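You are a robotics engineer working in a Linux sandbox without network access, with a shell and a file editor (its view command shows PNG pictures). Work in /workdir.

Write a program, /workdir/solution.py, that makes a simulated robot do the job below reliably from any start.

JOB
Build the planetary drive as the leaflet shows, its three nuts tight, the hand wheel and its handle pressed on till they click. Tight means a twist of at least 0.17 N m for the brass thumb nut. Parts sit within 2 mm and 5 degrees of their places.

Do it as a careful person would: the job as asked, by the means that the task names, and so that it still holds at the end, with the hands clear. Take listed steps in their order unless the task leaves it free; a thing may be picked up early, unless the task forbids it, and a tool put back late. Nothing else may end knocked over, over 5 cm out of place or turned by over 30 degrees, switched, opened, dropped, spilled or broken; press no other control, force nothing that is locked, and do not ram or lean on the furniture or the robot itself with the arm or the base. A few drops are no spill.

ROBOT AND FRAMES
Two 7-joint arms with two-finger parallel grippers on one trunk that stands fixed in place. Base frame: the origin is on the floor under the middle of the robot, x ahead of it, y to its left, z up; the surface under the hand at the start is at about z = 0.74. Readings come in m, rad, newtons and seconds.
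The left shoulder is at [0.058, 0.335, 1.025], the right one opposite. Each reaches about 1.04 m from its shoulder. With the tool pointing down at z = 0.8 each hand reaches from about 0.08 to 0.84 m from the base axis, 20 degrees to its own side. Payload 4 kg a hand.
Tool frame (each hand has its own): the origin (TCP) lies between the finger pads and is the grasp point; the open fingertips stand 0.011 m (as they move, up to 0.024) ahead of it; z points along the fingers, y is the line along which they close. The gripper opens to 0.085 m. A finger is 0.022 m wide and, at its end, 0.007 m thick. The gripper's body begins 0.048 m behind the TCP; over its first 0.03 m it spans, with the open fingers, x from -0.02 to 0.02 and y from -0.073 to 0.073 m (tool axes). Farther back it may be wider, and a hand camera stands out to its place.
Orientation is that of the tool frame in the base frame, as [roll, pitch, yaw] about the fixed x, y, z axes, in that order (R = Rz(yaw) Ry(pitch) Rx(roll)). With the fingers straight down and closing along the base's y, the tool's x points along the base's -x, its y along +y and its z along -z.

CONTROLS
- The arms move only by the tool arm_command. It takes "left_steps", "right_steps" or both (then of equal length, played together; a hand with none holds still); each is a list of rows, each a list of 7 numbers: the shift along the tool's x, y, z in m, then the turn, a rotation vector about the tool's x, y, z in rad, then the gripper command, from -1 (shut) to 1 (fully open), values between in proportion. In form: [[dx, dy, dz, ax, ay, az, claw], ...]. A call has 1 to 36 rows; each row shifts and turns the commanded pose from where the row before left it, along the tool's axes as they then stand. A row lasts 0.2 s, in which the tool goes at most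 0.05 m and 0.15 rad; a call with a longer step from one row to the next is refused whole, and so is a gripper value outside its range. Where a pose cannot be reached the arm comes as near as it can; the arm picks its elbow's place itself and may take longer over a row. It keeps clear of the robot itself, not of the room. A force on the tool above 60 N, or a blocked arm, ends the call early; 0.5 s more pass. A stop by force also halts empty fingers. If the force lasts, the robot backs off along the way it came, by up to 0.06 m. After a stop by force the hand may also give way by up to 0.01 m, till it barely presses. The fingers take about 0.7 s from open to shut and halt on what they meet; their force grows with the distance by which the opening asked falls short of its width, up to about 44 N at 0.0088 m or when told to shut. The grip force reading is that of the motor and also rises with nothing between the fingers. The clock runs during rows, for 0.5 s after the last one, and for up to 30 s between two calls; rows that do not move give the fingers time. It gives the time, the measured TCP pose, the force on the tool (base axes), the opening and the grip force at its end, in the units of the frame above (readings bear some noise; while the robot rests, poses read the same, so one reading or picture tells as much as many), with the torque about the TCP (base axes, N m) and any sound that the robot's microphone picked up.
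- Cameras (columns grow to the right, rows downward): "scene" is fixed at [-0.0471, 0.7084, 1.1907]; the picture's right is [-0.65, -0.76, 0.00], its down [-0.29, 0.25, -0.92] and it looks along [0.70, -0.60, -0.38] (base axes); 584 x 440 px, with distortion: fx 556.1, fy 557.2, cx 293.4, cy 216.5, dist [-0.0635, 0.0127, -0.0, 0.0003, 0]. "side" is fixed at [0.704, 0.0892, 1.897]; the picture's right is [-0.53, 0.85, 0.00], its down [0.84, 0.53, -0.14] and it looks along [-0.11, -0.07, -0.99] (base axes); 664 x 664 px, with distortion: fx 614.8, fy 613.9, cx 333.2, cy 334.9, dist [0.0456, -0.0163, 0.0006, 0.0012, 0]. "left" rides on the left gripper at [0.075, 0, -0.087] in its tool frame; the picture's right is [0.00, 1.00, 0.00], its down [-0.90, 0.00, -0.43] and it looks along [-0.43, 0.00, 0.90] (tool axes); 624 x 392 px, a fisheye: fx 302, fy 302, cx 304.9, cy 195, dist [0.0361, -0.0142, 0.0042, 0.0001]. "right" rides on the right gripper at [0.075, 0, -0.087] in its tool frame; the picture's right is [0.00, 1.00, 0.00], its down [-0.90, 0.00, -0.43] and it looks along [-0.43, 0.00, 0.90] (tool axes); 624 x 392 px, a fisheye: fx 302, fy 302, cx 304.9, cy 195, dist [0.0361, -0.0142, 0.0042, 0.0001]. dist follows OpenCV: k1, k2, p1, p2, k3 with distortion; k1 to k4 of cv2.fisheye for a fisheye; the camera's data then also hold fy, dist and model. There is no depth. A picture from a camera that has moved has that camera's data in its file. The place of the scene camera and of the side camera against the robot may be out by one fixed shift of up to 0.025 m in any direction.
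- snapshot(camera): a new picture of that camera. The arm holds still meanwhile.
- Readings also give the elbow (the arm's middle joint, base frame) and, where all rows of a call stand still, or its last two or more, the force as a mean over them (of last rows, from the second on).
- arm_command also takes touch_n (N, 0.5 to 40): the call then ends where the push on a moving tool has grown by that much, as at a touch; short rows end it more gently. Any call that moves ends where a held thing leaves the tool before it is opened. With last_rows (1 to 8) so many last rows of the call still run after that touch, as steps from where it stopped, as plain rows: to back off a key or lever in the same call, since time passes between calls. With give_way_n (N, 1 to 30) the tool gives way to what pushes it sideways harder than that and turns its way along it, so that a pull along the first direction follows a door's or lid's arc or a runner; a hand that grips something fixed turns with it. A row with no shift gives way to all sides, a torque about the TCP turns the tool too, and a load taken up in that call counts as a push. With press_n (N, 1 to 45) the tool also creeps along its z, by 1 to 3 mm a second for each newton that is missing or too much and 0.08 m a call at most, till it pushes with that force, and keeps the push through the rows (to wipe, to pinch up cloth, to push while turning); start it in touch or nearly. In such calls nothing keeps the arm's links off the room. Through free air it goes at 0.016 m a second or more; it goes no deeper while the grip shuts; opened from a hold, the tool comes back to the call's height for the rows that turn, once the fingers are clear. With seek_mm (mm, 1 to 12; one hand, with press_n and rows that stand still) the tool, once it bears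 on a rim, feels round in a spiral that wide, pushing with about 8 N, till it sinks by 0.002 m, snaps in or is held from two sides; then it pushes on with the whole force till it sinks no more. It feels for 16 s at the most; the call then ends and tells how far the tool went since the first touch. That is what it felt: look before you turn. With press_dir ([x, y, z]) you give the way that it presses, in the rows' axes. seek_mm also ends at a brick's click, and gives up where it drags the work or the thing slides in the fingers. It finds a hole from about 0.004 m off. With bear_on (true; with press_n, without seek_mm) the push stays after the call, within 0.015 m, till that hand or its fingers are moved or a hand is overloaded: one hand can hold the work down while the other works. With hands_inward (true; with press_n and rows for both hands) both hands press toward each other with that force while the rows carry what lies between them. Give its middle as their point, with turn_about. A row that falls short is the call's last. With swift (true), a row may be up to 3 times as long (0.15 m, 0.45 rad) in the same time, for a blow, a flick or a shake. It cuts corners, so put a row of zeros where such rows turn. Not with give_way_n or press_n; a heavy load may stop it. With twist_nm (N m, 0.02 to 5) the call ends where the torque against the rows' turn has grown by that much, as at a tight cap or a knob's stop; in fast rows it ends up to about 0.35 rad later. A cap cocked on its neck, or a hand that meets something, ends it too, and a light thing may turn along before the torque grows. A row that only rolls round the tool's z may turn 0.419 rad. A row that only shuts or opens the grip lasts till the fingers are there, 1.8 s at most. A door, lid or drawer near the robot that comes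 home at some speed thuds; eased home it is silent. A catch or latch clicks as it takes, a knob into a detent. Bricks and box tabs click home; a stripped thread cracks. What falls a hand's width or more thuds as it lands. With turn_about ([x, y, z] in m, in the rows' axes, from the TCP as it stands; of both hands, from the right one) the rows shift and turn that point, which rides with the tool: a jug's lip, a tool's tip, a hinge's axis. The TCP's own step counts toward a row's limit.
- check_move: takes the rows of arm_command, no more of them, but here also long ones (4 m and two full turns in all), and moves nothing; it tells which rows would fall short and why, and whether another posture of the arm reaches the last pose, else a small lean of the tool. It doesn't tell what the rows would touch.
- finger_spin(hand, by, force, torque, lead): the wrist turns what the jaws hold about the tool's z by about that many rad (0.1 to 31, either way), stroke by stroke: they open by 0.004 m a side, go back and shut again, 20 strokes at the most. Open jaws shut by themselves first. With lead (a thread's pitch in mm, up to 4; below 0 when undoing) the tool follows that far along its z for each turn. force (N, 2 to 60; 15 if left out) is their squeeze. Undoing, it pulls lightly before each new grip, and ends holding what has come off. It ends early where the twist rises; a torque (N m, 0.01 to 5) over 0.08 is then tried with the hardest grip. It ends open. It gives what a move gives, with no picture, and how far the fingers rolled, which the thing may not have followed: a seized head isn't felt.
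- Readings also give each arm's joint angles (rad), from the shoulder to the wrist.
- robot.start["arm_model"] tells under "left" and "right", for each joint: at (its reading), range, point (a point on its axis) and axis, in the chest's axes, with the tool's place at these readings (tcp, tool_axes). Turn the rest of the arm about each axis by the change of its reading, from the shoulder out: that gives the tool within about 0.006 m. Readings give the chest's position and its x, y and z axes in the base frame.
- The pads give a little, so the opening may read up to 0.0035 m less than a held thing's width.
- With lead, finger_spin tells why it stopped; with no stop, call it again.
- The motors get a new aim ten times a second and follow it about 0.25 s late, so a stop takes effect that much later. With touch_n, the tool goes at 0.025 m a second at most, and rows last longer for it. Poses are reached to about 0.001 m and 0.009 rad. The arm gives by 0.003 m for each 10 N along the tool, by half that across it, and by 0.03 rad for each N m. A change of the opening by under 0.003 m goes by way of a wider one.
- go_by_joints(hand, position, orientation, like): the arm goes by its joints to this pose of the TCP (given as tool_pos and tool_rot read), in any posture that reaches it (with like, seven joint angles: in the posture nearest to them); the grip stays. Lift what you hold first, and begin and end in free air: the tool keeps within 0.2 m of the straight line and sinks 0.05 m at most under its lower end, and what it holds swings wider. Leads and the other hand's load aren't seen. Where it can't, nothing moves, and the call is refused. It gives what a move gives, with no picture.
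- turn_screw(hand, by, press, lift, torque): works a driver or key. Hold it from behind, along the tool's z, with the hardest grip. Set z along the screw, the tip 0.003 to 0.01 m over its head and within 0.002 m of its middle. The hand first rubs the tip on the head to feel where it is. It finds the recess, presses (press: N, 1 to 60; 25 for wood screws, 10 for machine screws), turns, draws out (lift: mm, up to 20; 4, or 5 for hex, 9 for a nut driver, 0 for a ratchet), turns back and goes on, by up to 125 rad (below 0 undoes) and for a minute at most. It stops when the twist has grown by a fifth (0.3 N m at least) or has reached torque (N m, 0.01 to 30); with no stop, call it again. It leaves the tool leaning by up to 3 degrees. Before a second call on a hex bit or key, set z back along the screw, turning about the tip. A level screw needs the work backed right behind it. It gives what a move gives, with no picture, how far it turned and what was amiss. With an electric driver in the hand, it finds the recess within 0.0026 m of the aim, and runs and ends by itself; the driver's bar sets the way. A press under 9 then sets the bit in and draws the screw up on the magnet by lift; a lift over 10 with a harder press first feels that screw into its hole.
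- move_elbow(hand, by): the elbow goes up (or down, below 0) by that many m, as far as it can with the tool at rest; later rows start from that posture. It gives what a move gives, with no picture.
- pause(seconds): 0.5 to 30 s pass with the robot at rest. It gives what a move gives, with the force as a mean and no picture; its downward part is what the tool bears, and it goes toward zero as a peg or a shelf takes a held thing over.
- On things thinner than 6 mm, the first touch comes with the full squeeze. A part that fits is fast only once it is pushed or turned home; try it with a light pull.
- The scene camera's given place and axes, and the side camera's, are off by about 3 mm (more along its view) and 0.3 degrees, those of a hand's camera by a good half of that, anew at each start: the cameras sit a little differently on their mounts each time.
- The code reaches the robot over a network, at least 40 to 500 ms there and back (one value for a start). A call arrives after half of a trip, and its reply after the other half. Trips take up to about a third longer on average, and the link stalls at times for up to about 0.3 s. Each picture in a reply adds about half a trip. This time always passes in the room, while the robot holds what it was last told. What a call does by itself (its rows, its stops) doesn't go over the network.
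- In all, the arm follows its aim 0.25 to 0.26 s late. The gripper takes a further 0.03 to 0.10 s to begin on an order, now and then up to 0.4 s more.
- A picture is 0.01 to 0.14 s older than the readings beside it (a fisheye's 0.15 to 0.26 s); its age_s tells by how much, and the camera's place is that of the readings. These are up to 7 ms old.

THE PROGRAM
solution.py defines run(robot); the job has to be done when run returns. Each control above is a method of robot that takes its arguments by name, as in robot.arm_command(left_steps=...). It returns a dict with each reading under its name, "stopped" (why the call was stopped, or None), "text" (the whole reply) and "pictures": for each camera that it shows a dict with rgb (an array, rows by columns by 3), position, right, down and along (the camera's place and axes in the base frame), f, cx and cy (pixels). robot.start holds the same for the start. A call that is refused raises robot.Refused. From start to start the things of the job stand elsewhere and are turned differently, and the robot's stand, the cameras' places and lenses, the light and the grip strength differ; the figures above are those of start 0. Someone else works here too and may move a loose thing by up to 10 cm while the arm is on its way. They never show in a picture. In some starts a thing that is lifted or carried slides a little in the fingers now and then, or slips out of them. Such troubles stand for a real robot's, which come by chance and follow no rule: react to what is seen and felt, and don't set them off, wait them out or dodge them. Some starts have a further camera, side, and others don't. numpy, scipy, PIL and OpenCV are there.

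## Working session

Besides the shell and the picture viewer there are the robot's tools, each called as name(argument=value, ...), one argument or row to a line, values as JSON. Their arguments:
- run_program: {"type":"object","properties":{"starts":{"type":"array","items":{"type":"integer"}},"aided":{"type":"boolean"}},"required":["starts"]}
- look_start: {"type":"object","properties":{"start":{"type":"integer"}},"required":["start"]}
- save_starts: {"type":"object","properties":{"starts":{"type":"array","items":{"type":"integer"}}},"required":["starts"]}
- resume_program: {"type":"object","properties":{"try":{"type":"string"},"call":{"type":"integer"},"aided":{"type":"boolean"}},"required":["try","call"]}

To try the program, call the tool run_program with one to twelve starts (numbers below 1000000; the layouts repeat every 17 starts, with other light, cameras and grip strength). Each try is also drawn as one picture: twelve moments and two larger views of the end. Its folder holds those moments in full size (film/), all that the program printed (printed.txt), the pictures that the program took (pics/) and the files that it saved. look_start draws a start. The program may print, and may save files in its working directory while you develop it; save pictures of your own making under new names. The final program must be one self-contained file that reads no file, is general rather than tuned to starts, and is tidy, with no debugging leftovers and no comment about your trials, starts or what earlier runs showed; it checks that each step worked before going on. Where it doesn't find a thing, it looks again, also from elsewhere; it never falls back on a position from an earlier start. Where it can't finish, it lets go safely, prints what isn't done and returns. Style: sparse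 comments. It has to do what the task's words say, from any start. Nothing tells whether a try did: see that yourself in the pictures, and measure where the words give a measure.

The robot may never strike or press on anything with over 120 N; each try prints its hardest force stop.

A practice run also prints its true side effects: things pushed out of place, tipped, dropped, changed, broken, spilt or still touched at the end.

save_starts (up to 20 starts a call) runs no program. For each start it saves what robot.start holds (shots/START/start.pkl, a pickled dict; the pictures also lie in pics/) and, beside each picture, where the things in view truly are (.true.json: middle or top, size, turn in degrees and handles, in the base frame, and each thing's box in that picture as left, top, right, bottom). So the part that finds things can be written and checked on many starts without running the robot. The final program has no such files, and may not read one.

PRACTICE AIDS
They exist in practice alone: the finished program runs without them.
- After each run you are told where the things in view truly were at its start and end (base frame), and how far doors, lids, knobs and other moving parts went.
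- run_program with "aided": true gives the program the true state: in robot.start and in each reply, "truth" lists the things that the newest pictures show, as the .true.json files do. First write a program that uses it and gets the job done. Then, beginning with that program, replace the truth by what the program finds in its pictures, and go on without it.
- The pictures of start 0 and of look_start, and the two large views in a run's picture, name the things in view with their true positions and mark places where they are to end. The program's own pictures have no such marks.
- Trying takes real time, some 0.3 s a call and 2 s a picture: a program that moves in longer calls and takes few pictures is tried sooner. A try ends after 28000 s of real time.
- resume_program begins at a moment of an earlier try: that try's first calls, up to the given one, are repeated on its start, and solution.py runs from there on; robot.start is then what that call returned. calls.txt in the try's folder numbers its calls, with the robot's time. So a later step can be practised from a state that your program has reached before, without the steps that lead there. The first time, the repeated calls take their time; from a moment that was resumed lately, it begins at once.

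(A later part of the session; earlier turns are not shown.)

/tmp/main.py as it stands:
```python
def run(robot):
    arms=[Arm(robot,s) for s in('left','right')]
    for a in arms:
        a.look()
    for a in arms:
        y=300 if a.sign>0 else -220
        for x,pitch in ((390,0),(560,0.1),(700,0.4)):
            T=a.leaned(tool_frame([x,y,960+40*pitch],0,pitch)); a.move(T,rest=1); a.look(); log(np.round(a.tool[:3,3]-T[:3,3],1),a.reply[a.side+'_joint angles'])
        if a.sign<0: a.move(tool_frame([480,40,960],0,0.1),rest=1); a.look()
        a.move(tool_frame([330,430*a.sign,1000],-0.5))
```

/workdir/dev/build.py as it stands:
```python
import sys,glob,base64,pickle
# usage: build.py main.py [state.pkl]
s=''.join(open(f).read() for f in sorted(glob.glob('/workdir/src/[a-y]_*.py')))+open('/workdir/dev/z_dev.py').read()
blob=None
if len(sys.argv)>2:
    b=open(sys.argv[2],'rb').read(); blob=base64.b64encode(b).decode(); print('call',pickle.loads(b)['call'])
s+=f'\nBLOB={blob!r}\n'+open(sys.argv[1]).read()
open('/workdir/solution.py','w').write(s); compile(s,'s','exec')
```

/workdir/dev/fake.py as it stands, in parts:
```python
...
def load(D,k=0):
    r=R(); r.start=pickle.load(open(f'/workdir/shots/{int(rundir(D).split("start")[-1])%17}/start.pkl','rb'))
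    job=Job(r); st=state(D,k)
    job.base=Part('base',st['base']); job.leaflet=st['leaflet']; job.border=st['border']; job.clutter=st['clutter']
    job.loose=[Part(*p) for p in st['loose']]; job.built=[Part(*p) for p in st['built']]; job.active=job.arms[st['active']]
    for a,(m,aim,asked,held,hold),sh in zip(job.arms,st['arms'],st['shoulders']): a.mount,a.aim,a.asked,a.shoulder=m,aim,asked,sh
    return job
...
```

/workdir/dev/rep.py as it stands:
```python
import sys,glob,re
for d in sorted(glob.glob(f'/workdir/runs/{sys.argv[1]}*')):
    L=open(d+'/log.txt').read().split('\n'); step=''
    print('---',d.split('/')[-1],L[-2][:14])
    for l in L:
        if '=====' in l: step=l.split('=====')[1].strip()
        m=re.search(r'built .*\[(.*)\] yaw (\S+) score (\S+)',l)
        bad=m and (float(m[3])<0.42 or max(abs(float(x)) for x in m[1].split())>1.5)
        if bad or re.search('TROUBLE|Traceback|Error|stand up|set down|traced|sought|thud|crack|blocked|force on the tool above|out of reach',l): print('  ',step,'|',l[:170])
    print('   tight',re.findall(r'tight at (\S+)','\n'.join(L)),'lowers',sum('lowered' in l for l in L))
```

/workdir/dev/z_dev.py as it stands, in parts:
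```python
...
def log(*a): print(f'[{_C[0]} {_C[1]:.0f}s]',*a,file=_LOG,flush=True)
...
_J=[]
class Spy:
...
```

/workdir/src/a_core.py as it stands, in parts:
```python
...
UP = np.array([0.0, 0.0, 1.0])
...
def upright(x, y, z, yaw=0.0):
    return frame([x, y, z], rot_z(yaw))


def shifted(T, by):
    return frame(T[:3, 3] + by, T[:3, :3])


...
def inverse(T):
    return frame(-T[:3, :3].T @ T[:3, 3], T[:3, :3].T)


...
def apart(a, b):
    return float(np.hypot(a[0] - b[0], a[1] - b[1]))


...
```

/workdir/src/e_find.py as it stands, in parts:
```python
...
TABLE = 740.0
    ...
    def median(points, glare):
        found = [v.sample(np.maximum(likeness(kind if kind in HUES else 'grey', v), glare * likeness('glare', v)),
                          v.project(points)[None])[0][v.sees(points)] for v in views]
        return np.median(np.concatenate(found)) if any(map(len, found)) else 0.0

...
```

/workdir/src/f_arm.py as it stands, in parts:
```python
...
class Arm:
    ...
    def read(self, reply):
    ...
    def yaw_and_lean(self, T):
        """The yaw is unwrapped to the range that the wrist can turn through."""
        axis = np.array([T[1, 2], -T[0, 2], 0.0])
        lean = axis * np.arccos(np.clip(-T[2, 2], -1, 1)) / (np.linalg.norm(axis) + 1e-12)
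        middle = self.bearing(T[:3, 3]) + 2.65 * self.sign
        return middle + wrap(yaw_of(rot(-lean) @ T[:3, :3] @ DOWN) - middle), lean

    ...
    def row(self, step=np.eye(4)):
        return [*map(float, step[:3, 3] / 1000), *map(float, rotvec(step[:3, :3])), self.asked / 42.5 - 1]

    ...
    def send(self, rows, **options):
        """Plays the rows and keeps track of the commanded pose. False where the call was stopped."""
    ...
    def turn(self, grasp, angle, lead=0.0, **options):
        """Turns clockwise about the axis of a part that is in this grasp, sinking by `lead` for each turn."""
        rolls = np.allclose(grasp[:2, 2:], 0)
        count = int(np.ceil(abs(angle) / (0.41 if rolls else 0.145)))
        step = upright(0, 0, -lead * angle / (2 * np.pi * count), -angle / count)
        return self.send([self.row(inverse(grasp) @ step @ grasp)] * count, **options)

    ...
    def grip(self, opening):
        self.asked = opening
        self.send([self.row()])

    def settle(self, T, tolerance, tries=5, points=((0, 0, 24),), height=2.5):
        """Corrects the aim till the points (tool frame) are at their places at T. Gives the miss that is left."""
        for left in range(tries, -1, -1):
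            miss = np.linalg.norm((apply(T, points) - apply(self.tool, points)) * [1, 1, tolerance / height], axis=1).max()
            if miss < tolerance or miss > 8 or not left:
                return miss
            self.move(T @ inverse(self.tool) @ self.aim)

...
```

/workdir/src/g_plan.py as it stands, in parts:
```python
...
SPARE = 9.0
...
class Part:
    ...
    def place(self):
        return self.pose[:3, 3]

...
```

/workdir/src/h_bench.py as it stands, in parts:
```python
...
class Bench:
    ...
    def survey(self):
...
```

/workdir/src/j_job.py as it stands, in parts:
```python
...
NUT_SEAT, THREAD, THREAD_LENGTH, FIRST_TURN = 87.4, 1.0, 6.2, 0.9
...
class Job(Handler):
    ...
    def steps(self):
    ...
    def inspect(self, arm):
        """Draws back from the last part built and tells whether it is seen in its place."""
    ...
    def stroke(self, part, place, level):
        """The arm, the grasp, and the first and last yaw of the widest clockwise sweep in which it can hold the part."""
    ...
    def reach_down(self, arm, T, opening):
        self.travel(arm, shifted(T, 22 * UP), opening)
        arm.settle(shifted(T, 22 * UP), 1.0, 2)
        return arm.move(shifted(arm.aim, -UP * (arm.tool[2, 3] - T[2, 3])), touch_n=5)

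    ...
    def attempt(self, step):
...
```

```bash
cd /workdir; cp -r src bak/src_032; python dev/rep.py 032 | cut -c1-150; for r in 028_start105 032_start108; do grep -B16 "does not mesh" runs/$r/log.txt | grep -v "(look\|touch'" | cut -c1-200; done
```

```text
--- 032_start108 [915 1634s]   
   9 planet | [225 339s] TROUBLE the right hand was stopped: stopped in row 8 (right hand): the held thing left the tool; the commanded pose is now th
   9 planet | [242 370s]   traced planet score 0.60 at [ 697.6 -152.   741.1] tilt 0
   9 planet | [272 406s] TROUBLE the planet does not mesh
   9 planet | [274 407s] set down at [455. 140. 740.] needed -0 limit 58 wound 2.5
   11 sun | [340 504s] TROUBLE the right hand was stopped: stopped in row 9 (right hand): the held thing left the tool; the commanded pose is now the 
   11 sun | [351 526s]   built sun [ 0.15 -0.68  1.33] yaw 0.1 score 0.26
   11 sun | [360 546s]   traced sun score 0.51 at [703.6   1.4 740.5] tilt 0
   12 bridge | [385 578s] TROUBLE the left hand was stopped: stopped in row 1 (left hand): the held thing left the tool; the commanded pose is now the
   12 bridge | [405 610s]   traced bridge score 0.63 at [762.2 490.  740.7] tilt 0
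   13 bearing | [436 658s] set down at [455. 140. 740.] needed -48 limit 58 wound 4.0
   15 nut | [571 955s] TROUBLE the left hand was stopped: stopped in row 3 (left hand): the held thing left the tool; the commanded pose is now the me
   15 nut | [589 987s]   traced nut score 0.60 at [ 360.  -130.5  755.3] tilt 179
   15 nut | [590 987s] stand up nut left [ 360. -130.  755.] tilt 179 wound 4.6 lean 42 width 24
   15 nut | [597 997s] set down at [455. 140. 740.] needed -137 limit 58 wound 4.7
   15 nut | [617 1033s]   traced nut score 0.62 at [424.  150.7 752.6] tilt 89
   15 nut | [618 1033s] stand up nut left [424. 151. 753.] tilt 89 wound 4.6 lean 36 width 24
   15 nut | [625 1042s] set down at [455. 140. 740.] needed -53 limit 58 wound 4.7
   15 nut | [647 1080s]   traced nut score 0.61 at [454.1 140.2 741. ] tilt 1
   15 nut | [656 1092s] TROUBLE the left hand was stopped: stopped in row 9 (left hand): the held thing left the tool; the commanded pose is now the m
   15 nut | [675 1124s]   traced nut score 0.58 at [511.9 164.  740.7] tilt 1
   18 handle | [875 1559s] TROUBLE the handle is not where it was
   18 handle | [896 1611s]   traced handle score 0.51 at [598.8 -83.1 741.5] tilt 0
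   18 handle | [915 1634s]   built handle [ 1.2  -0.11 -0.19] yaw 0.0 score 0.41
   tight ['-1.53', '-1.11', '-1.09'] lowers 28
--- 032_start114 [592 1092s]   
   7 ring | [170 262s] TROUBLE the left hand was stopped: stopped in row 2 (left hand): the held thing left the tool; the commanded pose is now the me
   7 ring | [188 298s]   traced ring score 0.60 at [539.8 225.8 740.6] tilt 0
   16 nut | [474 847s] TROUBLE the nut is not where it was
   16 nut | [491 882s]   traced nut score 0.65 at [ 692.2 -266.5  740.6] tilt 2
   tight ['0.62', '0.58', '0.58'] lowers 19
--- 032_start115 [529 917s]   b
   tight ['0.28', '0.20', '0.22'] lowers 20
--- 032_start116 [643 1231s]   
   9 planet | [212 341s] set down at [505.   0. 740.] needed 18 limit 58 wound 0.1
   10 planet | [243 389s] set down at [505.   0. 740.] needed -36 limit 58 wound 4.3
   16 nut | [531 989s] set down at [525.   0. 740.] needed -18 limit 58 wound 4.3
   tight ['0.27', '0.34', '0.27'] lowers 19
--- 032_start117 [583 1123s]   
   0 bearing | [66 146s]   traced planet score 0.55 at [ 970.1 -207.1  739.9] tilt 0
   0 bearing | [69 155s] TROUBLE the bearing is not where it was
   0 bearing | [86 190s]   traced bearing score 0.75 at [291.7 -57.9 740.3] tilt 0
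   10 planet | [266 458s] set down at [455.   0. 740.] needed -42 limit 58 wound 4.4
   tight ['0.31', '0.22', '0.32'] lowers 21
--- 032_start118 [574 1053s]   
   12 bridge | [262 368s] set down at [415. 100. 740.] needed -18 limit 58 wound 4.8
   tight ['0.01', '-1.24', '-0.95'] lowers 19
[78 130s] direct [2.2, 2.2, 2.2, 1.5, 0.8, 2.2]
[78 130s] pick planet left [491.  20. 740.] yaw 3.31 lean 0
[80 133s]   seen planet [-1.1 -0.3  0. ] score 0.60 colour 1.00
[84 138s]   gripped 15.2 err [ 0.6 -0.4 -0.6] F [-0.2  0.1 -0.8]
[87 142s]   hold fixed [-0.2  0.6  0. ] [0.  0.  0.1] 0.48; moved [-0.2  0.7  0. ] [-0. -0. -0.] 0.48; free [ 0.2  0.6 -0.7] [ 0.  -0.  -0.1] 0.50;
[90 144s]   over seat: yaw 2.61 lean 0 miss 0.23 [ 0.1  -0.09 20.42] rot [0.4 0.2 0.4] F [-0.4  0.  -0.2] w 15.2
[91 146s]   lowered [0.77 0.96 9.11] rot [ 0.5 -0.2  0.3] F [0.4 0.8 0.5] w 15.2
[93 148s]   lowered [ 0.63 -0.47  9.51] rot [-0.1 -0.1  7.4] F [1.3 0.7 2.1] w 15.2
[97 151s]   lowered [-0.26  0.02  9.01] rot [ 0.  -0.  -7.4] F [-1.  -0.6  0.1] w 14.8
[100 154s]   lowered [0.7  0.62 9.91] rot [ 0.1  0.  15. ] F [-0.1  2.3  1.9] w 14.8
[100 154s] TROUBLE the planet does not mesh
[251 385s]   hold fixed [-0.5  0.1 -0. ] [ 0.  -0.  -0.2] 0.34; moved [-0.5  0.1 -0. ] [  0.1  -0.  -11.9] 0.46; free [ 0.   0.1 -0.7] [  0.    0.2 -11.9] 0.48;
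[257 390s]   over seat: yaw -1.86 lean 0 miss 0.96 [ 0.61 -0.73 19.28] rot [ 0.1  0.2 -0.1] F [-0.1  0.4 -0.3] w 14.6
[258 392s]   lowered [ 0.01  0.07 14.08] rot [ 0.1  0.2 -0.1] F [-0.8 -0.6  0.7] w 14.6
[259 393s]   lowered [ 0.01  0.57 13.88] rot [ 0.1  0.2 -0.1] F [ 0.  -0.2  1.8] w 14.6
[263 397s]   lowered [-0.01  1.39 14.98] rot [0.3 0.1 7.3] F [-0.3 -0.9  0.6] w 14.6
[264 398s]   lowered [-0.01  1.49 14.88] rot [0.3 0.1 7.3] F [-1.2 -0.9  0.8] w 14.6
[267 401s]   lowered [ 1.22  0.39 14.38] rot [ 0.2  0.3 -7.8] F [0.1 0.5 0.3] w 14.6
[268 402s]   lowered [ 0.12  0.39 13.78] rot [ 0.2  0.3 -7.8] F [-0.2 -0.2  0.3] w 14.6
[272 406s]   lowered [ 0.51 -0.44  9.68] rot [-0.1 -0.1 15.1] F [-0.6  0.2  1.5] w 14.6
[272 406s] TROUBLE the planet does not mesh
```

```bash
cd /workdir; for r in 032_start108 032_start118; do grep -B12 "tight at" runs/$r/log.txt | grep -v "(look" | cut -c1-170 | tail -26; echo; done; grep -h "finger_spin" runs/02[89]*/log.txt runs/032*/log.txt | sed 's/.*finger_spin//' | sed 's/rolled: \([0-9]\.[0-9]\)[0-9]*/rolled \1/' | sort | uniq -c
```

```text
[733 1232s]   stroke at 2.03 tool 2.6 w 23.3 F [-4.2 -2.6  0.4]
[738 1245s]   stroke at 1.25 tool -0.4 w 23.0 F [-1.6  2.8 -0.2]
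[744 1258s]   stroke at 0.47 tool 2.2 w 23.9 F [0.  0.  1.5]
[749 1273s]   stroke at -0.31 tool 0.6 w 24.0 F [-1.5 -1.6  2.7]
[755 1282s]    ! arm_command ['stopped in row 2 (left hand): the torque grew by the amount asked; the commanded pose is now the measured one']
[755 1282s]   stroke at -0.33 tool -1.0 w 23.9 F [ 0.4  1.4 -0.4]
[758 1293s]    ! finger_spin ['fingers rolled: 0.803', 'strokes: 1']
[760 1308s]    ! finger_spin ['fingers rolled: 0.803', 'strokes: 2']
[763 1320s]   stroke at -1.11 tool -0.8 w 23.6 F [-0.3 -1.8  0.5]
[767 1331s]    ! finger_spin ['fingers rolled: 0.803', 'strokes: 1']
[770 1344s]    ! finger_spin ['fingers rolled: 0.035', 'strokes: 2', 'stopped: the twist at the wrist rose to the torque asked for']
[770 1344s]   tight at -1.11
--
[801 1389s]   stroke at 5.94 tool 5.2 w 23.3 F [-0.6  3.2  1.3]
[805 1401s]   stroke at 5.16 tool 3.4 w 23.2 F [-1.3  1.8 -0.3]
[809 1412s]   stroke at 4.38 tool 2.2 w 23.1 F [-3.5  2.3  0.5]
[813 1424s]   stroke at 3.59 tool 1.4 w 23.3 F [-3.   0.1  1.1]
[818 1436s]   stroke at 2.81 tool 1.8 w 23.5 F [-1.4 -1.   0.4]
[824 1449s]   stroke at 2.03 tool 0.2 w 23.2 F [ 2.4 -2.1  0. ]
[831 1463s]   stroke at 1.25 tool 1.0 w 22.9 F [ 0.2 -0.8  0.6]
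[837 1477s]   stroke at 0.47 tool 2.7 w 24.0 F [0.4 2.5 1.3]
[842 1492s]   stroke at -0.31 tool 0.4 w 23.5 F [-0.5 -1.4  3.1]
[847 1507s]   stroke at -1.09 tool -0.7 w 23.5 F [0.4 0.8 3.3]
[851 1519s]    ! finger_spin ['fingers rolled: 0.803', 'strokes: 1']
[853 1531s]    ! finger_spin ['fingers rolled: 0.035', 'strokes: 2', 'stopped: the twist at the wrist rose to the torque asked for']
[853 1531s]   tight at -1.09

[431 697s]   stroke at 2.17 tool 0.9 w 23.2 F [-1.  -1.1 -1.1]
[435 708s]   stroke at 1.39 tool -0.5 w 23.2 F [-2.8 -2.9  0.2]
[439 720s]   stroke at 0.61 tool -0.3 w 23.4 F [-3.  -4.4 -0.5]
[443 732s]   stroke at -0.17 tool 0.2 w 23.4 F [ 1.3 -2.2  2.5]
[447 746s]   stroke at -0.95 tool 0.2 w 24.1 F [ 0.3 -0.1  1.9]
[450 764s]    ! finger_spin ['fingers rolled: 0.803', 'strokes: 2']
[453 780s]    ! finger_spin ['fingers rolled: 0.803', 'strokes: 2']
[456 787s]    ! arm_command ['stopped in row 5 (left hand): the torque grew by the amount asked; the commanded pose is now the measured one']
[456 787s]   stroke at -1.24 tool -0.8 w 23.3 F [0.8 0.2 0. ]
[461 798s]    ! finger_spin ['fingers rolled: 0.803', 'strokes: 1']
[463 811s]    ! finger_spin ['fingers rolled: 0.035', 'strokes: 2', 'stopped: the twist at the wrist rose to the torque asked for']
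[463 811s]   tight at -1.24
--
[486 842s]   strokes left 0.0 4.58191655176331 -0.31808344823669116
[494 862s]   stroke at 5.29 tool 3.6 w 22.9 F [-4.7  2.1  1.5]
[499 875s]   stroke at 4.51 tool 3.2 w 23.2 F [ 2.9  1.2 -0.1]
[504 887s]   stroke at 3.73 tool 2.7 w 23.3 F [-1.4 -1.2  0.4]
[508 899s]   stroke at 2.95 tool 2.0 w 23.1 F [-4.7 -0.6 -0.2]
[512 911s]   stroke at 2.17 tool 0.7 w 23.2 F [-3.9 -1.7  0.1]
[516 924s]   stroke at 1.39 tool -0.4 w 23.3 F [-3.  -1.6 -0.3]
[520 935s]   stroke at 0.61 tool -0.2 w 23.1 F [-1.3 -1.  -0.7]
[525 948s]   stroke at -0.17 tool 0.1 w 24.2 F [-1.  -0.6  1.3]
[530 963s]   stroke at -0.95 tool 0.7 w 24.0 F [-0.6  1.7 -0.9]
[534 982s]    ! finger_spin ['fingers rolled: 0.803', 'strokes: 2']
[536 995s]    ! finger_spin ['fingers rolled: 0.035', 'strokes: 2', 'stopped: the twist at the wrist rose to the torque asked for']
[536 995s]   tight at -0.95

      4  ['fingers rolled 0.0', 'strokes: 2', 'stopped: the twist at the wrist rose to the torque asked for']
     18  ['fingers rolled 0.1', 'strokes: 2', 'stopped: the twist at the wrist rose to the torque asked for']
      6  ['fingers rolled 0.2', 'strokes: 2', 'stopped: the twist at the wrist rose to the torque asked for']
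      4  ['fingers rolled 0.3', 'strokes: 2', 'stopped: the twist at the wrist rose to the torque asked for']
      7  ['fingers rolled 0.4', 'strokes: 2', 'stopped: the twist at the wrist rose to the torque asked for']
     12  ['fingers rolled 0.5', 'strokes: 2', 'stopped: the twist at the wrist rose to the torque asked for']
     10  ['fingers rolled 0.8', 'strokes: 1']
      6  ['fingers rolled 0.8', 'strokes: 2']
```

```bash
cd /workdir; cat > solution.py <<'E'
def run(robot):
    o=robot.arm_command(left_steps=[[0,0,0,0,0,0,-1]]*10,right_steps=[[0,0,0,0,0,0,-1]]*10)
    print(o['left_grip_force'],o['right_grip_force'],o['left_grip_width'],o['right_grip_width'])
E
grep -h "gripped" runs/032_start108/log.txt | head -3; python - <<'E'
import re,glob,numpy as np
for d in sorted(glob.glob('/workdir/runs/02[89]*')+glob.glob('/workdir/runs/032*')):
    L=open(d+'/log.txt').read()
    w=[float(x) for x in re.findall(r'stroke at \S+ tool \S+ w (\S+)',L)]
    print(d[-12:],re.findall(r'strokes (\w)\w+ (\S+)',L),np.round(np.median(w),2) if w else '',re.findall(r"rolled: (\S+)', 'strokes: (\d)",L))
E
```

```text
[45 94s]   gripped 25.8 err [0.1 0.8 0. ] F [0.  0.8 1.2]
[62 121s]   gripped 10.1 err [0.1 0.9 1.4] F [ 0.5 -0.7  0.2]
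[81 145s]   gripped 17.0 err [-0.9 -0.1 -0.5] F [-0.7  0.6  0. ]
028_start102 [('l', '0.16'), ('l', '0.0'), ('l', '0.0')] 23.3 [('0.175', '2'), ('0.506', '2'), ('0.506', '2')]
028_start103 [('l', '0.0'), ('l', '0.0'), ('l', '0.0')] 23.5 [('0.506', '2'), ('0.506', '2'), ('0.506', '2')]
028_start104 [('l', '0.16'), ('l', '0.0'), ('l', '0.0')] 23.4 [('0.175', '2'), ('0.349', '2'), ('0.279', '2')]
028_start105 [('l', '0.0'), ('l', '0.0'), ('l', '0.0')] 23.2 [('0.175', '2'), ('0.279', '2'), ('0.506', '2')]
028_start106 [('l', '0.0'), ('l', '0.0'), ('l', '0.0')] 23.2 [('0.262', '2'), ('0.175', '2'), ('0.175', '2')]
028_start107 [('l', '0.0'), ('l', '0.0'), ('l', '0.0')] 23.2 [('0.436', '2'), ('0.436', '2'), ('0.175', '2')]
029_start108 []  []
029_start109 [('l', '0.0'), ('l', '0.0'), ('l', '0.0')] 23.3 [('0.192', '2'), ('0.175', '2'), ('0.506', '2')]
029_start110 [('l', '0.0'), ('l', '0.0'), ('l', '0.0')] 23.3 [('0.593', '2'), ('0.349', '2'), ('0.803', '2'), ('0.803', '1'), ('0.803', '1'), ('0.332', '2')]
029_start111 [('l', '0.0'), ('l', '0.0'), ('l', '0.0')] 23.25 [('0.506', '2'), ('0.175', '2'), ('0.506', '2')]
029_start112 [('l', '0.0'), ('l', '0.0'), ('l', '0.0')] 23.45 [('0.436', '2'), ('0.593', '2'), ('0.175', '2')]
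029_start113 [('l', '0.0'), ('l', '0.0'), ('l', '0.0')] 23.2 [('0.436', '2'), ('0.175', '2'), ('0.436', '2')]
032_start108 [('l', '0.0'), ('l', '0.0'), ('l', '0.0')] 23.3 [('0.803', '2'), ('0.803', '1'), ('0.803', '1'), ('0.803', '1'), ('0.349', '2'), ('0.803', '1'), ('0.803', '2'), ('0.803', '1'), ('0.035', '2'), ('0.803', '1'), ('0.035', '2')]
032_start114 [('l', '0.0'), ('l', '0.0'), ('l', '0.0')] 23.35 [('0.175', '2'), ('0.175', '2'), ('0.175', '2')]
032_start115 [('l', '0.0'), ('l', '0.0'), ('l', '0.0')] 23.3 [('0.436', '2'), ('0.175', '2'), ('0.175', '2')]
032_start116 [('r', '0.24'), ('l', '0.0'), ('l', '0.0')] 23.2 [('0.175', '2'), ('0.506', '2'), ('0.436', '2')]
032_start117 [('l', '0.0'), ('l', '0.0'), ('l', '0.0')] 23.35 [('0.279', '2'), ('0.279', '2'), ('0.175', '2')]
032_start118 [('l', '0.0'), ('l', '0.0'), ('l', '0.0')] 23.3 [('0.803', '1'), ('0.279', '2'), ('0.803', '2'), ('0.803', '2'), ('0.803', '1'), ('0.035', '2'), ('0.803', '2'), ('0.035', '2')]
```

run_program(
  starts=[108,118,114],
  aided=true,
)

```text
start 108: the program ran to its end; ended at 3 s after 1 calls; force stops 0; side effects: none; picture: runs/033_start108/film.png
truly, at the start (base frame, m): ball bearing middle [0.429, -0.006, 0.744], turned -155.0 degrees; ball bearing middle [0.944, -0.108, 0.744], turned 54.0 degrees; pulley carrier middle [0.432, 0.336, 0.758], turned 92.0 degrees; sun carrier middle [0.707, -0.299, 0.761], turned 160.0 degrees; ring gear middle [0.384, 0.134, 0.752], turned -74.0 degrees; planet gear middle [0.663, -0.035, 0.749], turned -77.0 degrees; planet gear middle [0.585, -0.231, 0.749], turned 159.0 degrees; planet gear middle [0.615, -0.338, 0.749], turned -117.0 degrees; ring gear middle [0.659, 0.286, 0.752], turned 82.0 degrees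; planet gear middle [0.55, -0.105, 0.749], turned 135.0 degrees; planet gear middle [0.713, -0.145, 0.749], turned 104.0 degrees; planet gear middle [0.712, -0.2, 0.749], turned -89.0 degrees; sun gear middle [0.742, -0.057, 0.765], turned -51.0 degrees; bearing bridge middle [0.773, 0.505, 0.746], turned -50.0 degrees; brass thumb nut middle [0.38, -0.084, 0.747], turned 89.0 degrees; brass thumb nut middle [0.785, 0.009, 0.747], turned 134.0 degrees
truly, at the end (base frame, m): ball bearing middle [0.429, -0.006, 0.744], turned -155.0 degrees; ball bearing middle [0.944, -0.108, 0.744], turned 54.0 degrees; pulley carrier middle [0.432, 0.336, 0.758], turned 92.0 degrees; sun carrier middle [0.707, -0.299, 0.761], turned 160.0 degrees; ring gear middle [0.384, 0.134, 0.752], turned -74.0 degrees; planet gear middle [0.663, -0.035, 0.749], turned -77.0 degrees; planet gear middle [0.585, -0.231, 0.749], turned 159.0 degrees; planet gear middle [0.615, -0.338, 0.749], turned -117.0 degrees; ring gear middle [0.659, 0.286, 0.752], turned 82.0 degrees; planet gear middle [0.55, -0.105, 0.749], turned 135.0 degrees; planet gear middle [0.713, -0.145, 0.749], turned 104.0 degrees; planet gear middle [0.712, -0.2, 0.749], turned -89.0 degrees; sun gear middle [0.742, -0.057, 0.765], turned -51.0 degrees; bearing bridge middle [0.773, 0.505, 0.746], turned -50.0 degrees; brass thumb nut middle [0.38, -0.084, 0.747], turned 89.0 degrees; brass thumb nut middle [0.785, 0.009, 0.747], turned 134.0 degrees
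16.3 14.7 0.0001 0.0002

start 118: the program ran to its end; ended at 3 s after 1 calls; force stops 0; side effects: none; picture: runs/033_start118/film.png
truly, at the start (base frame, m): ball bearing middle [0.507, -0.092, 0.744], turned -141.0 degrees; ball bearing middle [0.723, -0.243, 0.744], turned -65.0 degrees; pulley carrier middle [0.559, 0.502, 0.758], turned 113.0 degrees; sun carrier middle [0.682, -0.064, 0.761], turned 10.0 degrees; ring gear middle [0.492, 0.292, 0.752], turned -34.0 degrees; planet gear middle [0.499, 0.109, 0.749], turned 72.0 degrees; planet gear middle [0.779, -0.036, 0.749], turned -55.0 degrees; planet gear middle [0.605, -0.026, 0.749], turned 96.0 degrees; ring gear middle [0.702, 0.267, 0.752], turned 124.0 degrees; planet gear middle [0.415, -0.196, 0.749], turned 139.0 degrees; planet gear middle [0.569, -0.098, 0.749], turned -38.0 degrees; planet gear middle [0.398, -0.114, 0.749], turned -136.0 degrees; sun gear middle [0.819, -0.261, 0.765], turned 63.0 degrees; bearing bridge middle [0.869, 0.415, 0.746], turned -93.0 degrees; brass thumb nut middle [0.732, 0.145, 0.747], turned -112.0 degrees; brass thumb nut middle [0.587, -0.32, 0.747], turned -122.0 degrees
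truly, at the end (base frame, m): ball bearing middle [0.507, -0.092, 0.744], turned -141.0 degrees; ball bearing middle [0.723, -0.243, 0.744], turned -65.0 degrees; pulley carrier middle [0.559, 0.502, 0.758], turned 113.0 degrees; sun carrier middle [0.682, -0.064, 0.761], turned 10.0 degrees; ring gear middle [0.492, 0.292, 0.752], turned -34.0 degrees; planet gear middle [0.499, 0.109, 0.749], turned 72.0 degrees; planet gear middle [0.779, -0.036, 0.749], turned -55.0 degrees; planet gear middle [0.605, -0.026, 0.749], turned 96.0 degrees; ring gear middle [0.702, 0.267, 0.752], turned 124.0 degrees; planet gear middle [0.415, -0.196, 0.749], turned 139.0 degrees; planet gear middle [0.569, -0.098, 0.749], turned -38.0 degrees; planet gear middle [0.398, -0.114, 0.749], turned -136.0 degrees; sun gear middle [0.819, -0.261, 0.765], turned 63.0 degrees; bearing bridge middle [0.869, 0.415, 0.746], turned -93.0 degrees; brass thumb nut middle [0.732, 0.145, 0.747], turned -112.0 degrees; brass thumb nut middle [0.587, -0.32, 0.747], turned -122.0 degrees
16.8 15.1 0.0 0.0

start 114: the program ran to its end; ended at 4 s after 1 calls; force stops 0; side effects: none; picture: runs/033_start114/film.png
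truly, at the start (base frame, m): ball bearing middle [0.794, -0.361, 0.744], turned -141.0 degrees; ball bearing middle [0.615, -0.208, 0.744], turned 67.0 degrees; pulley carrier middle [0.387, 0.431, 0.758], turned 154.0 degrees; sun carrier middle [0.623, -0.074, 0.761], turned 93.0 degrees; ring gear middle [0.535, 0.225, 0.752], turned 86.0 degrees; planet gear middle [0.781, -0.113, 0.749], turned 128.0 degrees; planet gear middle [0.391, -0.117, 0.749], turned 3.0 degrees; planet gear middle [0.463, 0.02, 0.749], turned -157.0 degrees; ring gear middle [0.724, 0.232, 0.752], turned 55.0 degrees; planet gear middle [0.756, 0.062, 0.749], turned -24.0 degrees; planet gear middle [0.463, 0.105, 0.749], turned -93.0 degrees; planet gear middle [0.77, -0.26, 0.749], turned -176.0 degrees; sun gear middle [0.538, -0.131, 0.765], turned -142.0 degrees; bearing bridge middle [0.617, 0.431, 0.746], turned -2.0 degrees; brass thumb nut middle [0.559, -0.22, 0.747], turned -19.0 degrees; brass thumb nut middle [0.529, -0.023, 0.747], turned -122.0 degrees
truly, at the end (base frame, m): ball bearing middle [0.794, -0.361, 0.744], turned -141.0 degrees; ball bearing middle [0.615, -0.208, 0.744], turned 67.0 degrees; pulley carrier middle [0.387, 0.431, 0.758], turned 154.0 degrees; sun carrier middle [0.623, -0.074, 0.761], turned 93.0 degrees; ring gear middle [0.535, 0.225, 0.752], turned 86.0 degrees; planet gear middle [0.781, -0.113, 0.749], turned 128.0 degrees; planet gear middle [0.391, -0.117, 0.749], turned 3.0 degrees; planet gear middle [0.463, 0.02, 0.749], turned -157.0 degrees; ring gear middle [0.724, 0.232, 0.752], turned 55.0 degrees; planet gear middle [0.756, 0.062, 0.749], turned -24.0 degrees; planet gear middle [0.463, 0.105, 0.749], turned -93.0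 degrees; planet gear middle [0.77, -0.26, 0.749], turned -176.0 degrees; sun gear middle [0.538, -0.131, 0.765], turned -142.0 degrees; bearing bridge middle [0.617, 0.431, 0.746], turned -2.0 degrees; brass thumb nut middle [0.559, -0.22, 0.747], turned -19.0 degrees; brass thumb nut middle [0.529, -0.023, 0.747], turned -122.0 degrees
33.3 32.1 0.0 0.0002
```

```bash
cd /workdir; python -c "
import json;d=json.load(open('shots/108/pics/000_left.true.json'));print(str(d)[:600])"; cat > dev/main6.py <<'E'
def run(robot):
    robot=Spy(robot); job=Job(robot); _J.append(job)
    Job.follow_train=lambda s,v:None
    def truth(arm,nut):
        o=robot.snapshot(camera=arm.side)
        T=o['truth']; T=T if isinstance(T,list) else T.get('things',T)
        for t in T:
            if 'nut' in str(t.get('name',t)) and apart(1000*np.array(t['middle']),nut.place)<8: return [v for k,v in t.items() if 'turn' in k]
    def screw(mode):
        self=job
        nut, floor = self.built[-1], TABLE + NUT_SEAT
        arm, grasp, first, last = self.stroke(nut, [*nut.place[:2], floor], 9.0)
        def poise(yaw,dz=0):
            if abs(arm.yaw_and_lean(arm.aim)[0] - yaw) > 0.02:
                arm.turn(grasp, arm.yaw_and_lean(arm.aim)[0] - yaw)
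            arm.settle(upright(*nut.place[:2], max(nut.place[2] - 1, floor)+dz, yaw) @ grasp, 1.0, 4, height=1.2)
        self.reach_down(arm, upright(*nut.place, first) @ grasp, nut.width + SPARE)
        for _ in range(12):
            poise(first); arm.grip(0)
            free = arm.turn(grasp, first - last, THREAD * (nut.place[2] > floor + 1.5), twist_nm=0.06)
            nut.pose = shifted(nut.pose, UP * THREAD * (arm.yaw_and_lean(arm.tool)[0] - first) / (2 * np.pi))
            log(f'  stroke at {nut.place[2] - floor:.2f} tool {(arm.tool @ inverse(grasp))[2, 3] - floor:.1f} w {arm.opening:.1f} F {arm.force} G',arm.reply[arm.side+'_grip_force'])
            arm.grip(nut.width + SPARE)
            if not free or nut.place[2]<floor-0.3: break
        log('X seat',mode,truth(arm,nut))
        out=nut.place-job.base.place; a=np.arctan2(out[1],out[0])
        y0=min((a+k*np.pi+0.45 for k in range(-3,4)),key=lambda y:abs(y-(first+last)/2))
        for dz in (0,-6):
            for thr in (0.1,0.14,0.17,0.2,0.23,0.26,0.3):
                poise(y0); poise(y0,dz)
                if mode=='spin':
                    arm.read(robot.finger_spin(hand=arm.side, by=0.8, lead=THREAD, torque=thr,force=60)); arm.aim, arm.asked = arm.tool, nut.width + SPARE
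                    free=not arm.reply['stopped']; info=[l for l in arm.reply['text'].split('\n') if 'rolled' in l]
                else:
                    arm.grip(0); t0=arm.torque[2]; b=arm.yaw_and_lean(arm.tool)[0]
                    st={'slow':0.03,'fast':0.14}[mode]
                    free=arm.send([arm.row(inverse(grasp)@upright(0,0,0,-st)@grasp)]*int(0.9/st),twist_nm=thr)
                    info=(t0,arm.torque[2],round(b-arm.yaw_and_lean(arm.tool)[0],2),arm.reply[arm.side+'_grip_force'],round(arm.opening,1))
                    arm.grip(nut.width+SPARE)
                log('X',mode,dz,thr,'slip' if free else 'STOP',info,truth(arm,nut))
                if free and thr>0.19: break
        nut.pose = upright(*nut.place[:2], floor); self.inspect(arm)
    try:
        job.survey(); S=job.steps()
        for i in (2,7,12): job.attempt(S[i])
        for i,mode in zip((14,15,16),('slow','spin','fast')):
            S[i].finish=None; job.attempt(S[i]); screw(mode)
    except Exception: log(_tb.format_exc()); print(_tb.format_exc()[-400:])
E
python dev/build.py dev/main6.py
```

```text
{'time_s': 0.0, 'things': [{'name': 'ball bearing', 'centre': [0.429, -0.006, 0.744], 'size': [0.026, 0.026, 0.008], 'yaw': -155.0, 'tilt': 0, 'foot_top_z': [0.74, 0.748], 'box': [89, 95, 108, 116]}, {'name': 'ball bearing', 'centre': [0.944, -0.108, 0.744], 'size': [0.026, 0.026, 0.008], 'yaw': 54.0, 'tilt': 0, 'foot_top_z': [0.74, 0.748]}, {'name': 'pulley carrier', 'centre': [0.432, 0.336, 0.758], 'size': [0.068, 0.061, 0.036], 'yaw': 92.0, 'tilt': 0, 'foot_top_z': [0.74, 0.776], 'box': [318, 70, 378, 122]}, {'name': 'sun carrier', 'centre': [0.707, -0.299, 0.761], 'size': [0.068, 0.061, 0.
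```

run_program(
  starts=[118],
  aided=true,
)

```text
start 118: the program ran to its end; ended at 283 s after 160 calls; force stops 0; side effects: none; picture: runs/034_start118/film.png
truly, at the start (base frame, m): ball bearing middle [0.507, -0.092, 0.744], turned -141.0 degrees; ball bearing middle [0.723, -0.243, 0.744], turned -65.0 degrees; pulley carrier middle [0.559, 0.502, 0.758], turned 113.0 degrees; sun carrier middle [0.682, -0.064, 0.761], turned 10.0 degrees; ring gear middle [0.492, 0.292, 0.752], turned -34.0 degrees; planet gear middle [0.499, 0.109, 0.749], turned 72.0 degrees; planet gear middle [0.779, -0.036, 0.749], turned -55.0 degrees; planet gear middle [0.605, -0.026, 0.749], turned 96.0 degrees; ring gear middle [0.702, 0.267, 0.752], turned 124.0 degrees; planet gear middle [0.415, -0.196, 0.749], turned 139.0 degrees; planet gear middle [0.569, -0.098, 0.749], turned -38.0 degrees; planet gear middle [0.398, -0.114, 0.749], turned -136.0 degrees; sun gear middle [0.819, -0.261, 0.765], turned 63.0 degrees; bearing bridge middle [0.869, 0.415, 0.746], turned -93.0 degrees; brass thumb nut middle [0.732, 0.145, 0.747], turned -112.0 degrees; brass thumb nut middle [0.587, -0.32, 0.747], turned -122.0 degrees
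truly, at the end (base frame, m): ball bearing middle [0.507, -0.092, 0.744], turned -141.0 degrees; ball bearing middle [0.723, -0.243, 0.744], turned -65.0 degrees; pulley carrier middle [0.559, 0.502, 0.758], turned 113.0 degrees; sun carrier middle [0.682, -0.064, 0.761], turned 10.0 degrees; ring gear middle [0.624, 0.091, 0.783], turned -90.0 degrees; planet gear middle [0.499, 0.109, 0.749], turned 72.0 degrees; planet gear middle [0.779, -0.036, 0.749], turned -55.0 degrees; planet gear middle [0.605, -0.026, 0.749], turned 96.0 degrees; ring gear middle [0.61, 0.083, 0.808], turned 150.0 degrees; planet gear middle [0.415, -0.196, 0.749], turned 139.0 degrees; planet gear middle [0.569, -0.098, 0.749], turned -38.0 degrees; planet gear middle [0.398, -0.114, 0.749], turned -136.0 degrees; sun gear middle [0.819, -0.261, 0.765], turned 63.0 degrees; bearing bridge middle [0.63, 0.09, 0.827], turned -90.0 degrees; brass thumb nut middle [0.677, 0.09, 0.835], turned -95.0 degrees; brass thumb nut middle [0.587, -0.32, 0.747], turned -122.0 degrees
  ~~~~~^^^^^^
  File "solution.py", line 2013, in screw
    log('X seat',mode,truth(arm,nut))
                      ~~~~~^^^^^^^^^
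  File "solution.py", line 1996, in truth
    if 'nut' in str(t.get('name',t)) and apart(1000*np.array(t['middle']),nut.place)<8: return [v for k,v in t.items() if 'turn' in k]
                                                             ~^^^^^^^^^^
KeyError: 'middle'
```

```bash
cd /workdir; d=$(ls -d runs/*118 | tail -1); grep "] X\|TROUB" $d/log.txt | cut -c1-160 | sed 's/np.float64//g'; grep "stroke at" $d/log.txt | head -9
```

```text
[128 198s]   stroke at 5.24 tool 4.9 w 23.3 F [-0.8 -1.5  0.2] G 20.1
[132 210s]   stroke at 4.46 tool 4.0 w 23.1 F [ 0.3 -1.9  0. ] G 21.1
[136 222s]   stroke at 3.68 tool 1.9 w 24.1 F [-2.1 -1.4 -0.5] G 20.6
[141 235s]   stroke at 2.90 tool 2.0 w 23.6 F [-3.6  0.9  0.2] G 20.6
[146 248s]   stroke at 2.12 tool 1.3 w 23.4 F [-1.8 -2.1 -0.6] G 21.0
[150 260s]   stroke at 1.34 tool -0.3 w 24.0 F [-0.1 -1.5  0.8] G 21.3
[154 272s]   stroke at 0.56 tool -1.0 w 23.6 F [-2.9 -1.4 -0.8] G 20.9
[158 282s]   stroke at 0.17 tool -0.4 w 23.4 F [ 0.5 -0.9  0. ] G 20.3
```

```bash
cd /workdir; sed -i "s/t\['middle'\]/t['centre']/; s/return \[v for k,v in t.items() if 'turn' in k\]/return t['yaw']/" dev/main6.py; python dev/build.py dev/main6.py
```

```text
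(no output)
```

run_program(
  starts=[118],
  aided=true,
)

```text
start 118: the program ran to its end; ended at 923 s after 513 calls; force stops 0; side effects: none; picture: runs/035_start118/film.png
truly, at the start (base frame, m): ball bearing middle [0.507, -0.092, 0.744], turned -141.0 degrees; ball bearing middle [0.723, -0.243, 0.744], turned -65.0 degrees; pulley carrier middle [0.559, 0.502, 0.758], turned 113.0 degrees; sun carrier middle [0.682, -0.064, 0.761], turned 10.0 degrees; ring gear middle [0.492, 0.292, 0.752], turned -34.0 degrees; planet gear middle [0.499, 0.109, 0.749], turned 72.0 degrees; planet gear middle [0.779, -0.036, 0.749], turned -55.0 degrees; planet gear middle [0.605, -0.026, 0.749], turned 96.0 degrees; ring gear middle [0.702, 0.267, 0.752], turned 124.0 degrees; planet gear middle [0.415, -0.196, 0.749], turned 139.0 degrees; planet gear middle [0.569, -0.098, 0.749], turned -38.0 degrees; planet gear middle [0.398, -0.114, 0.749], turned -136.0 degrees; sun gear middle [0.819, -0.261, 0.765], turned 63.0 degrees; bearing bridge middle [0.869, 0.415, 0.746], turned -93.0 degrees; brass thumb nut middle [0.732, 0.145, 0.747], turned -112.0 degrees; brass thumb nut middle [0.587, -0.32, 0.747], turned -122.0 degrees
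truly, at the end (base frame, m): ball bearing middle [0.507, -0.092, 0.744], turned -141.0 degrees; ball bearing middle [0.723, -0.243, 0.744], turned -65.0 degrees; pulley carrier middle [0.559, 0.502, 0.758], turned 113.0 degrees; sun carrier middle [0.682, -0.064, 0.761], turned 10.0 degrees; ring gear middle [0.623, 0.09, 0.783], turned -91.0 degrees; planet gear middle [0.499, 0.109, 0.749], turned 72.0 degrees; planet gear middle [0.779, -0.036, 0.749], turned -55.0 degrees; planet gear middle [0.605, -0.026, 0.749], turned 96.0 degrees; ring gear middle [0.611, 0.083, 0.808], turned 151.0 degrees; planet gear middle [0.415, -0.196, 0.749], turned 139.0 degrees; planet gear middle [0.569, -0.098, 0.749], turned -38.0 degrees; planet gear middle [0.398, -0.114, 0.749], turned -136.0 degrees; sun gear middle [0.819, -0.261, 0.765], turned 63.0 degrees; bearing bridge middle [0.631, 0.091, 0.827], turned -90.0 degrees; brass thumb nut middle [0.677, 0.09, 0.835], turned -128.0 degrees; brass thumb nut middle [0.584, 0.144, 0.835], turned -81.0 degrees
```

```bash
cd /workdir; d=$(ls -d runs/*118 | tail -1); grep "] X\|TROUB" $d/log.txt | cut -c1-160 | sed 's/np.float64//g'
```

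```text
[165 288s] X seat slow -94.0
[170 297s] X slow 0 0.1 STOP ((-0.02), (-0.06), (0.28), 20.4, 24.1) -110.0
[175 303s] X slow 0 0.14 STOP ((0.0), (-0.07), (0.14), 20.4, 23.2) -116.0
[181 309s] X slow 0 0.17 STOP ((0.04), (-0.06), (0.15), 20.5, 23.3) -117.0
[186 315s] X slow 0 0.2 STOP ((0.01), (-0.08), (0.19), 20.7, 22.9) -118.0
[192 322s] X slow 0 0.23 STOP ((-0.03), (-0.03), (0.26), 20.1, 23.2) -122.0
[197 334s] X slow 0 0.26 slip ((0.01), (0.14), (0.9), 20.8, 23.5) -125.0
[204 343s] X slow -6 0.1 STOP ((-0.05), (0.0), (0.29), 20.2, 23.4) -125.0
[213 353s] X slow -6 0.14 STOP ((-0.01), (-0.1), (0.3), 20.6, 23.2) -126.0
[220 361s] X slow -6 0.17 STOP ((0.03), (-0.14), (0.27), 20.6, 23.2) -126.0
[229 372s] X slow -6 0.2 STOP ((-0.01), (-0.01), (0.32), 20.7, 23.1) -126.0
[236 380s] X slow -6 0.23 STOP ((-0.01), (-0.06), (0.31), 20.8, 23.4) -126.0
[243 394s] X slow -6 0.26 slip ((0.0), (0.21), (0.89), 21.1, 23.2) -128.0
[313 532s] X seat spin -50.0
[317 547s] X spin 0 0.1 STOP ['fingers rolled: 0.017'] -61.0
[321 563s] X spin 0 0.14 STOP ['fingers rolled: 0.279'] -65.0
[324 578s] X spin 0 0.17 STOP ['fingers rolled: 0.349'] -73.0
[327 593s] X spin 0 0.2 STOP ['fingers rolled: 0.349'] -77.0
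[331 611s] X spin 0 0.23 slip ['fingers rolled: 0.803'] -78.0
[335 626s] X spin -6 0.1 STOP ['fingers rolled: 0.0'] -79.0
[340 641s] X spin -6 0.14 STOP ['fingers rolled: 0.017'] -79.0
[345 656s] X spin -6 0.17 STOP ['fingers rolled: 0.017'] -80.0
[349 671s] X spin -6 0.2 STOP ['fingers rolled: 0.017'] -80.0
[355 688s] X spin -6 0.23 STOP ['fingers rolled: 0.017'] -80.0
[361 704s] X spin -6 0.26 STOP ['fingers rolled: 0.017'] -81.0
[367 715s] X spin -6 0.3 slip ['fingers rolled: 0.803'] -81.0
[436 854s] X seat fast None
[441 859s] X fast 0 0.1 STOP ((-0.02), (-0.1), (0.26), 20.6, 23.1) None
[447 864s] X fast 0 0.14 STOP ((-0.01), (-0.11), (0.13), 20.9, 24.1) None
[452 868s] X fast 0 0.17 STOP ((0.06), (-0.08), (0.15), 20.6, 24.0) None
[457 873s] X fast 0 0.2 STOP ((-0.07), (0.0), (0.11), 21.1, 23.4) None
[462 877s] X fast 0 0.23 STOP ((-0.04), (0.04), (0.12), 21.0, 23.2) None
[467 882s] X fast 0 0.26 slip ((-0.09), (0.1), (0.84), 20.6, 23.9) None
[473 888s] X fast -6 0.1 STOP ((-0.02), (0.02), (0.06), 21.2, 23.1) None
[481 894s] X fast -6 0.14 STOP ((0.03), (-0.04), (0.09), 20.8, 23.2) None
[489 901s] X fast -6 0.17 STOP ((0.03), (-0.1), (0.1), 21.1, 23.3) None
[496 907s] X fast -6 0.2 STOP ((0.0), (-0.02), (0.12), 20.2, 23.0) None
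[503 912s] X fast -6 0.23 STOP ((-0.05), (-0.09), (0.14), 20.1, 23.4) None
[510 920s] X fast -6 0.26 slip ((-0.03), (0.09), (0.84), 20.4, 24.0) None
```

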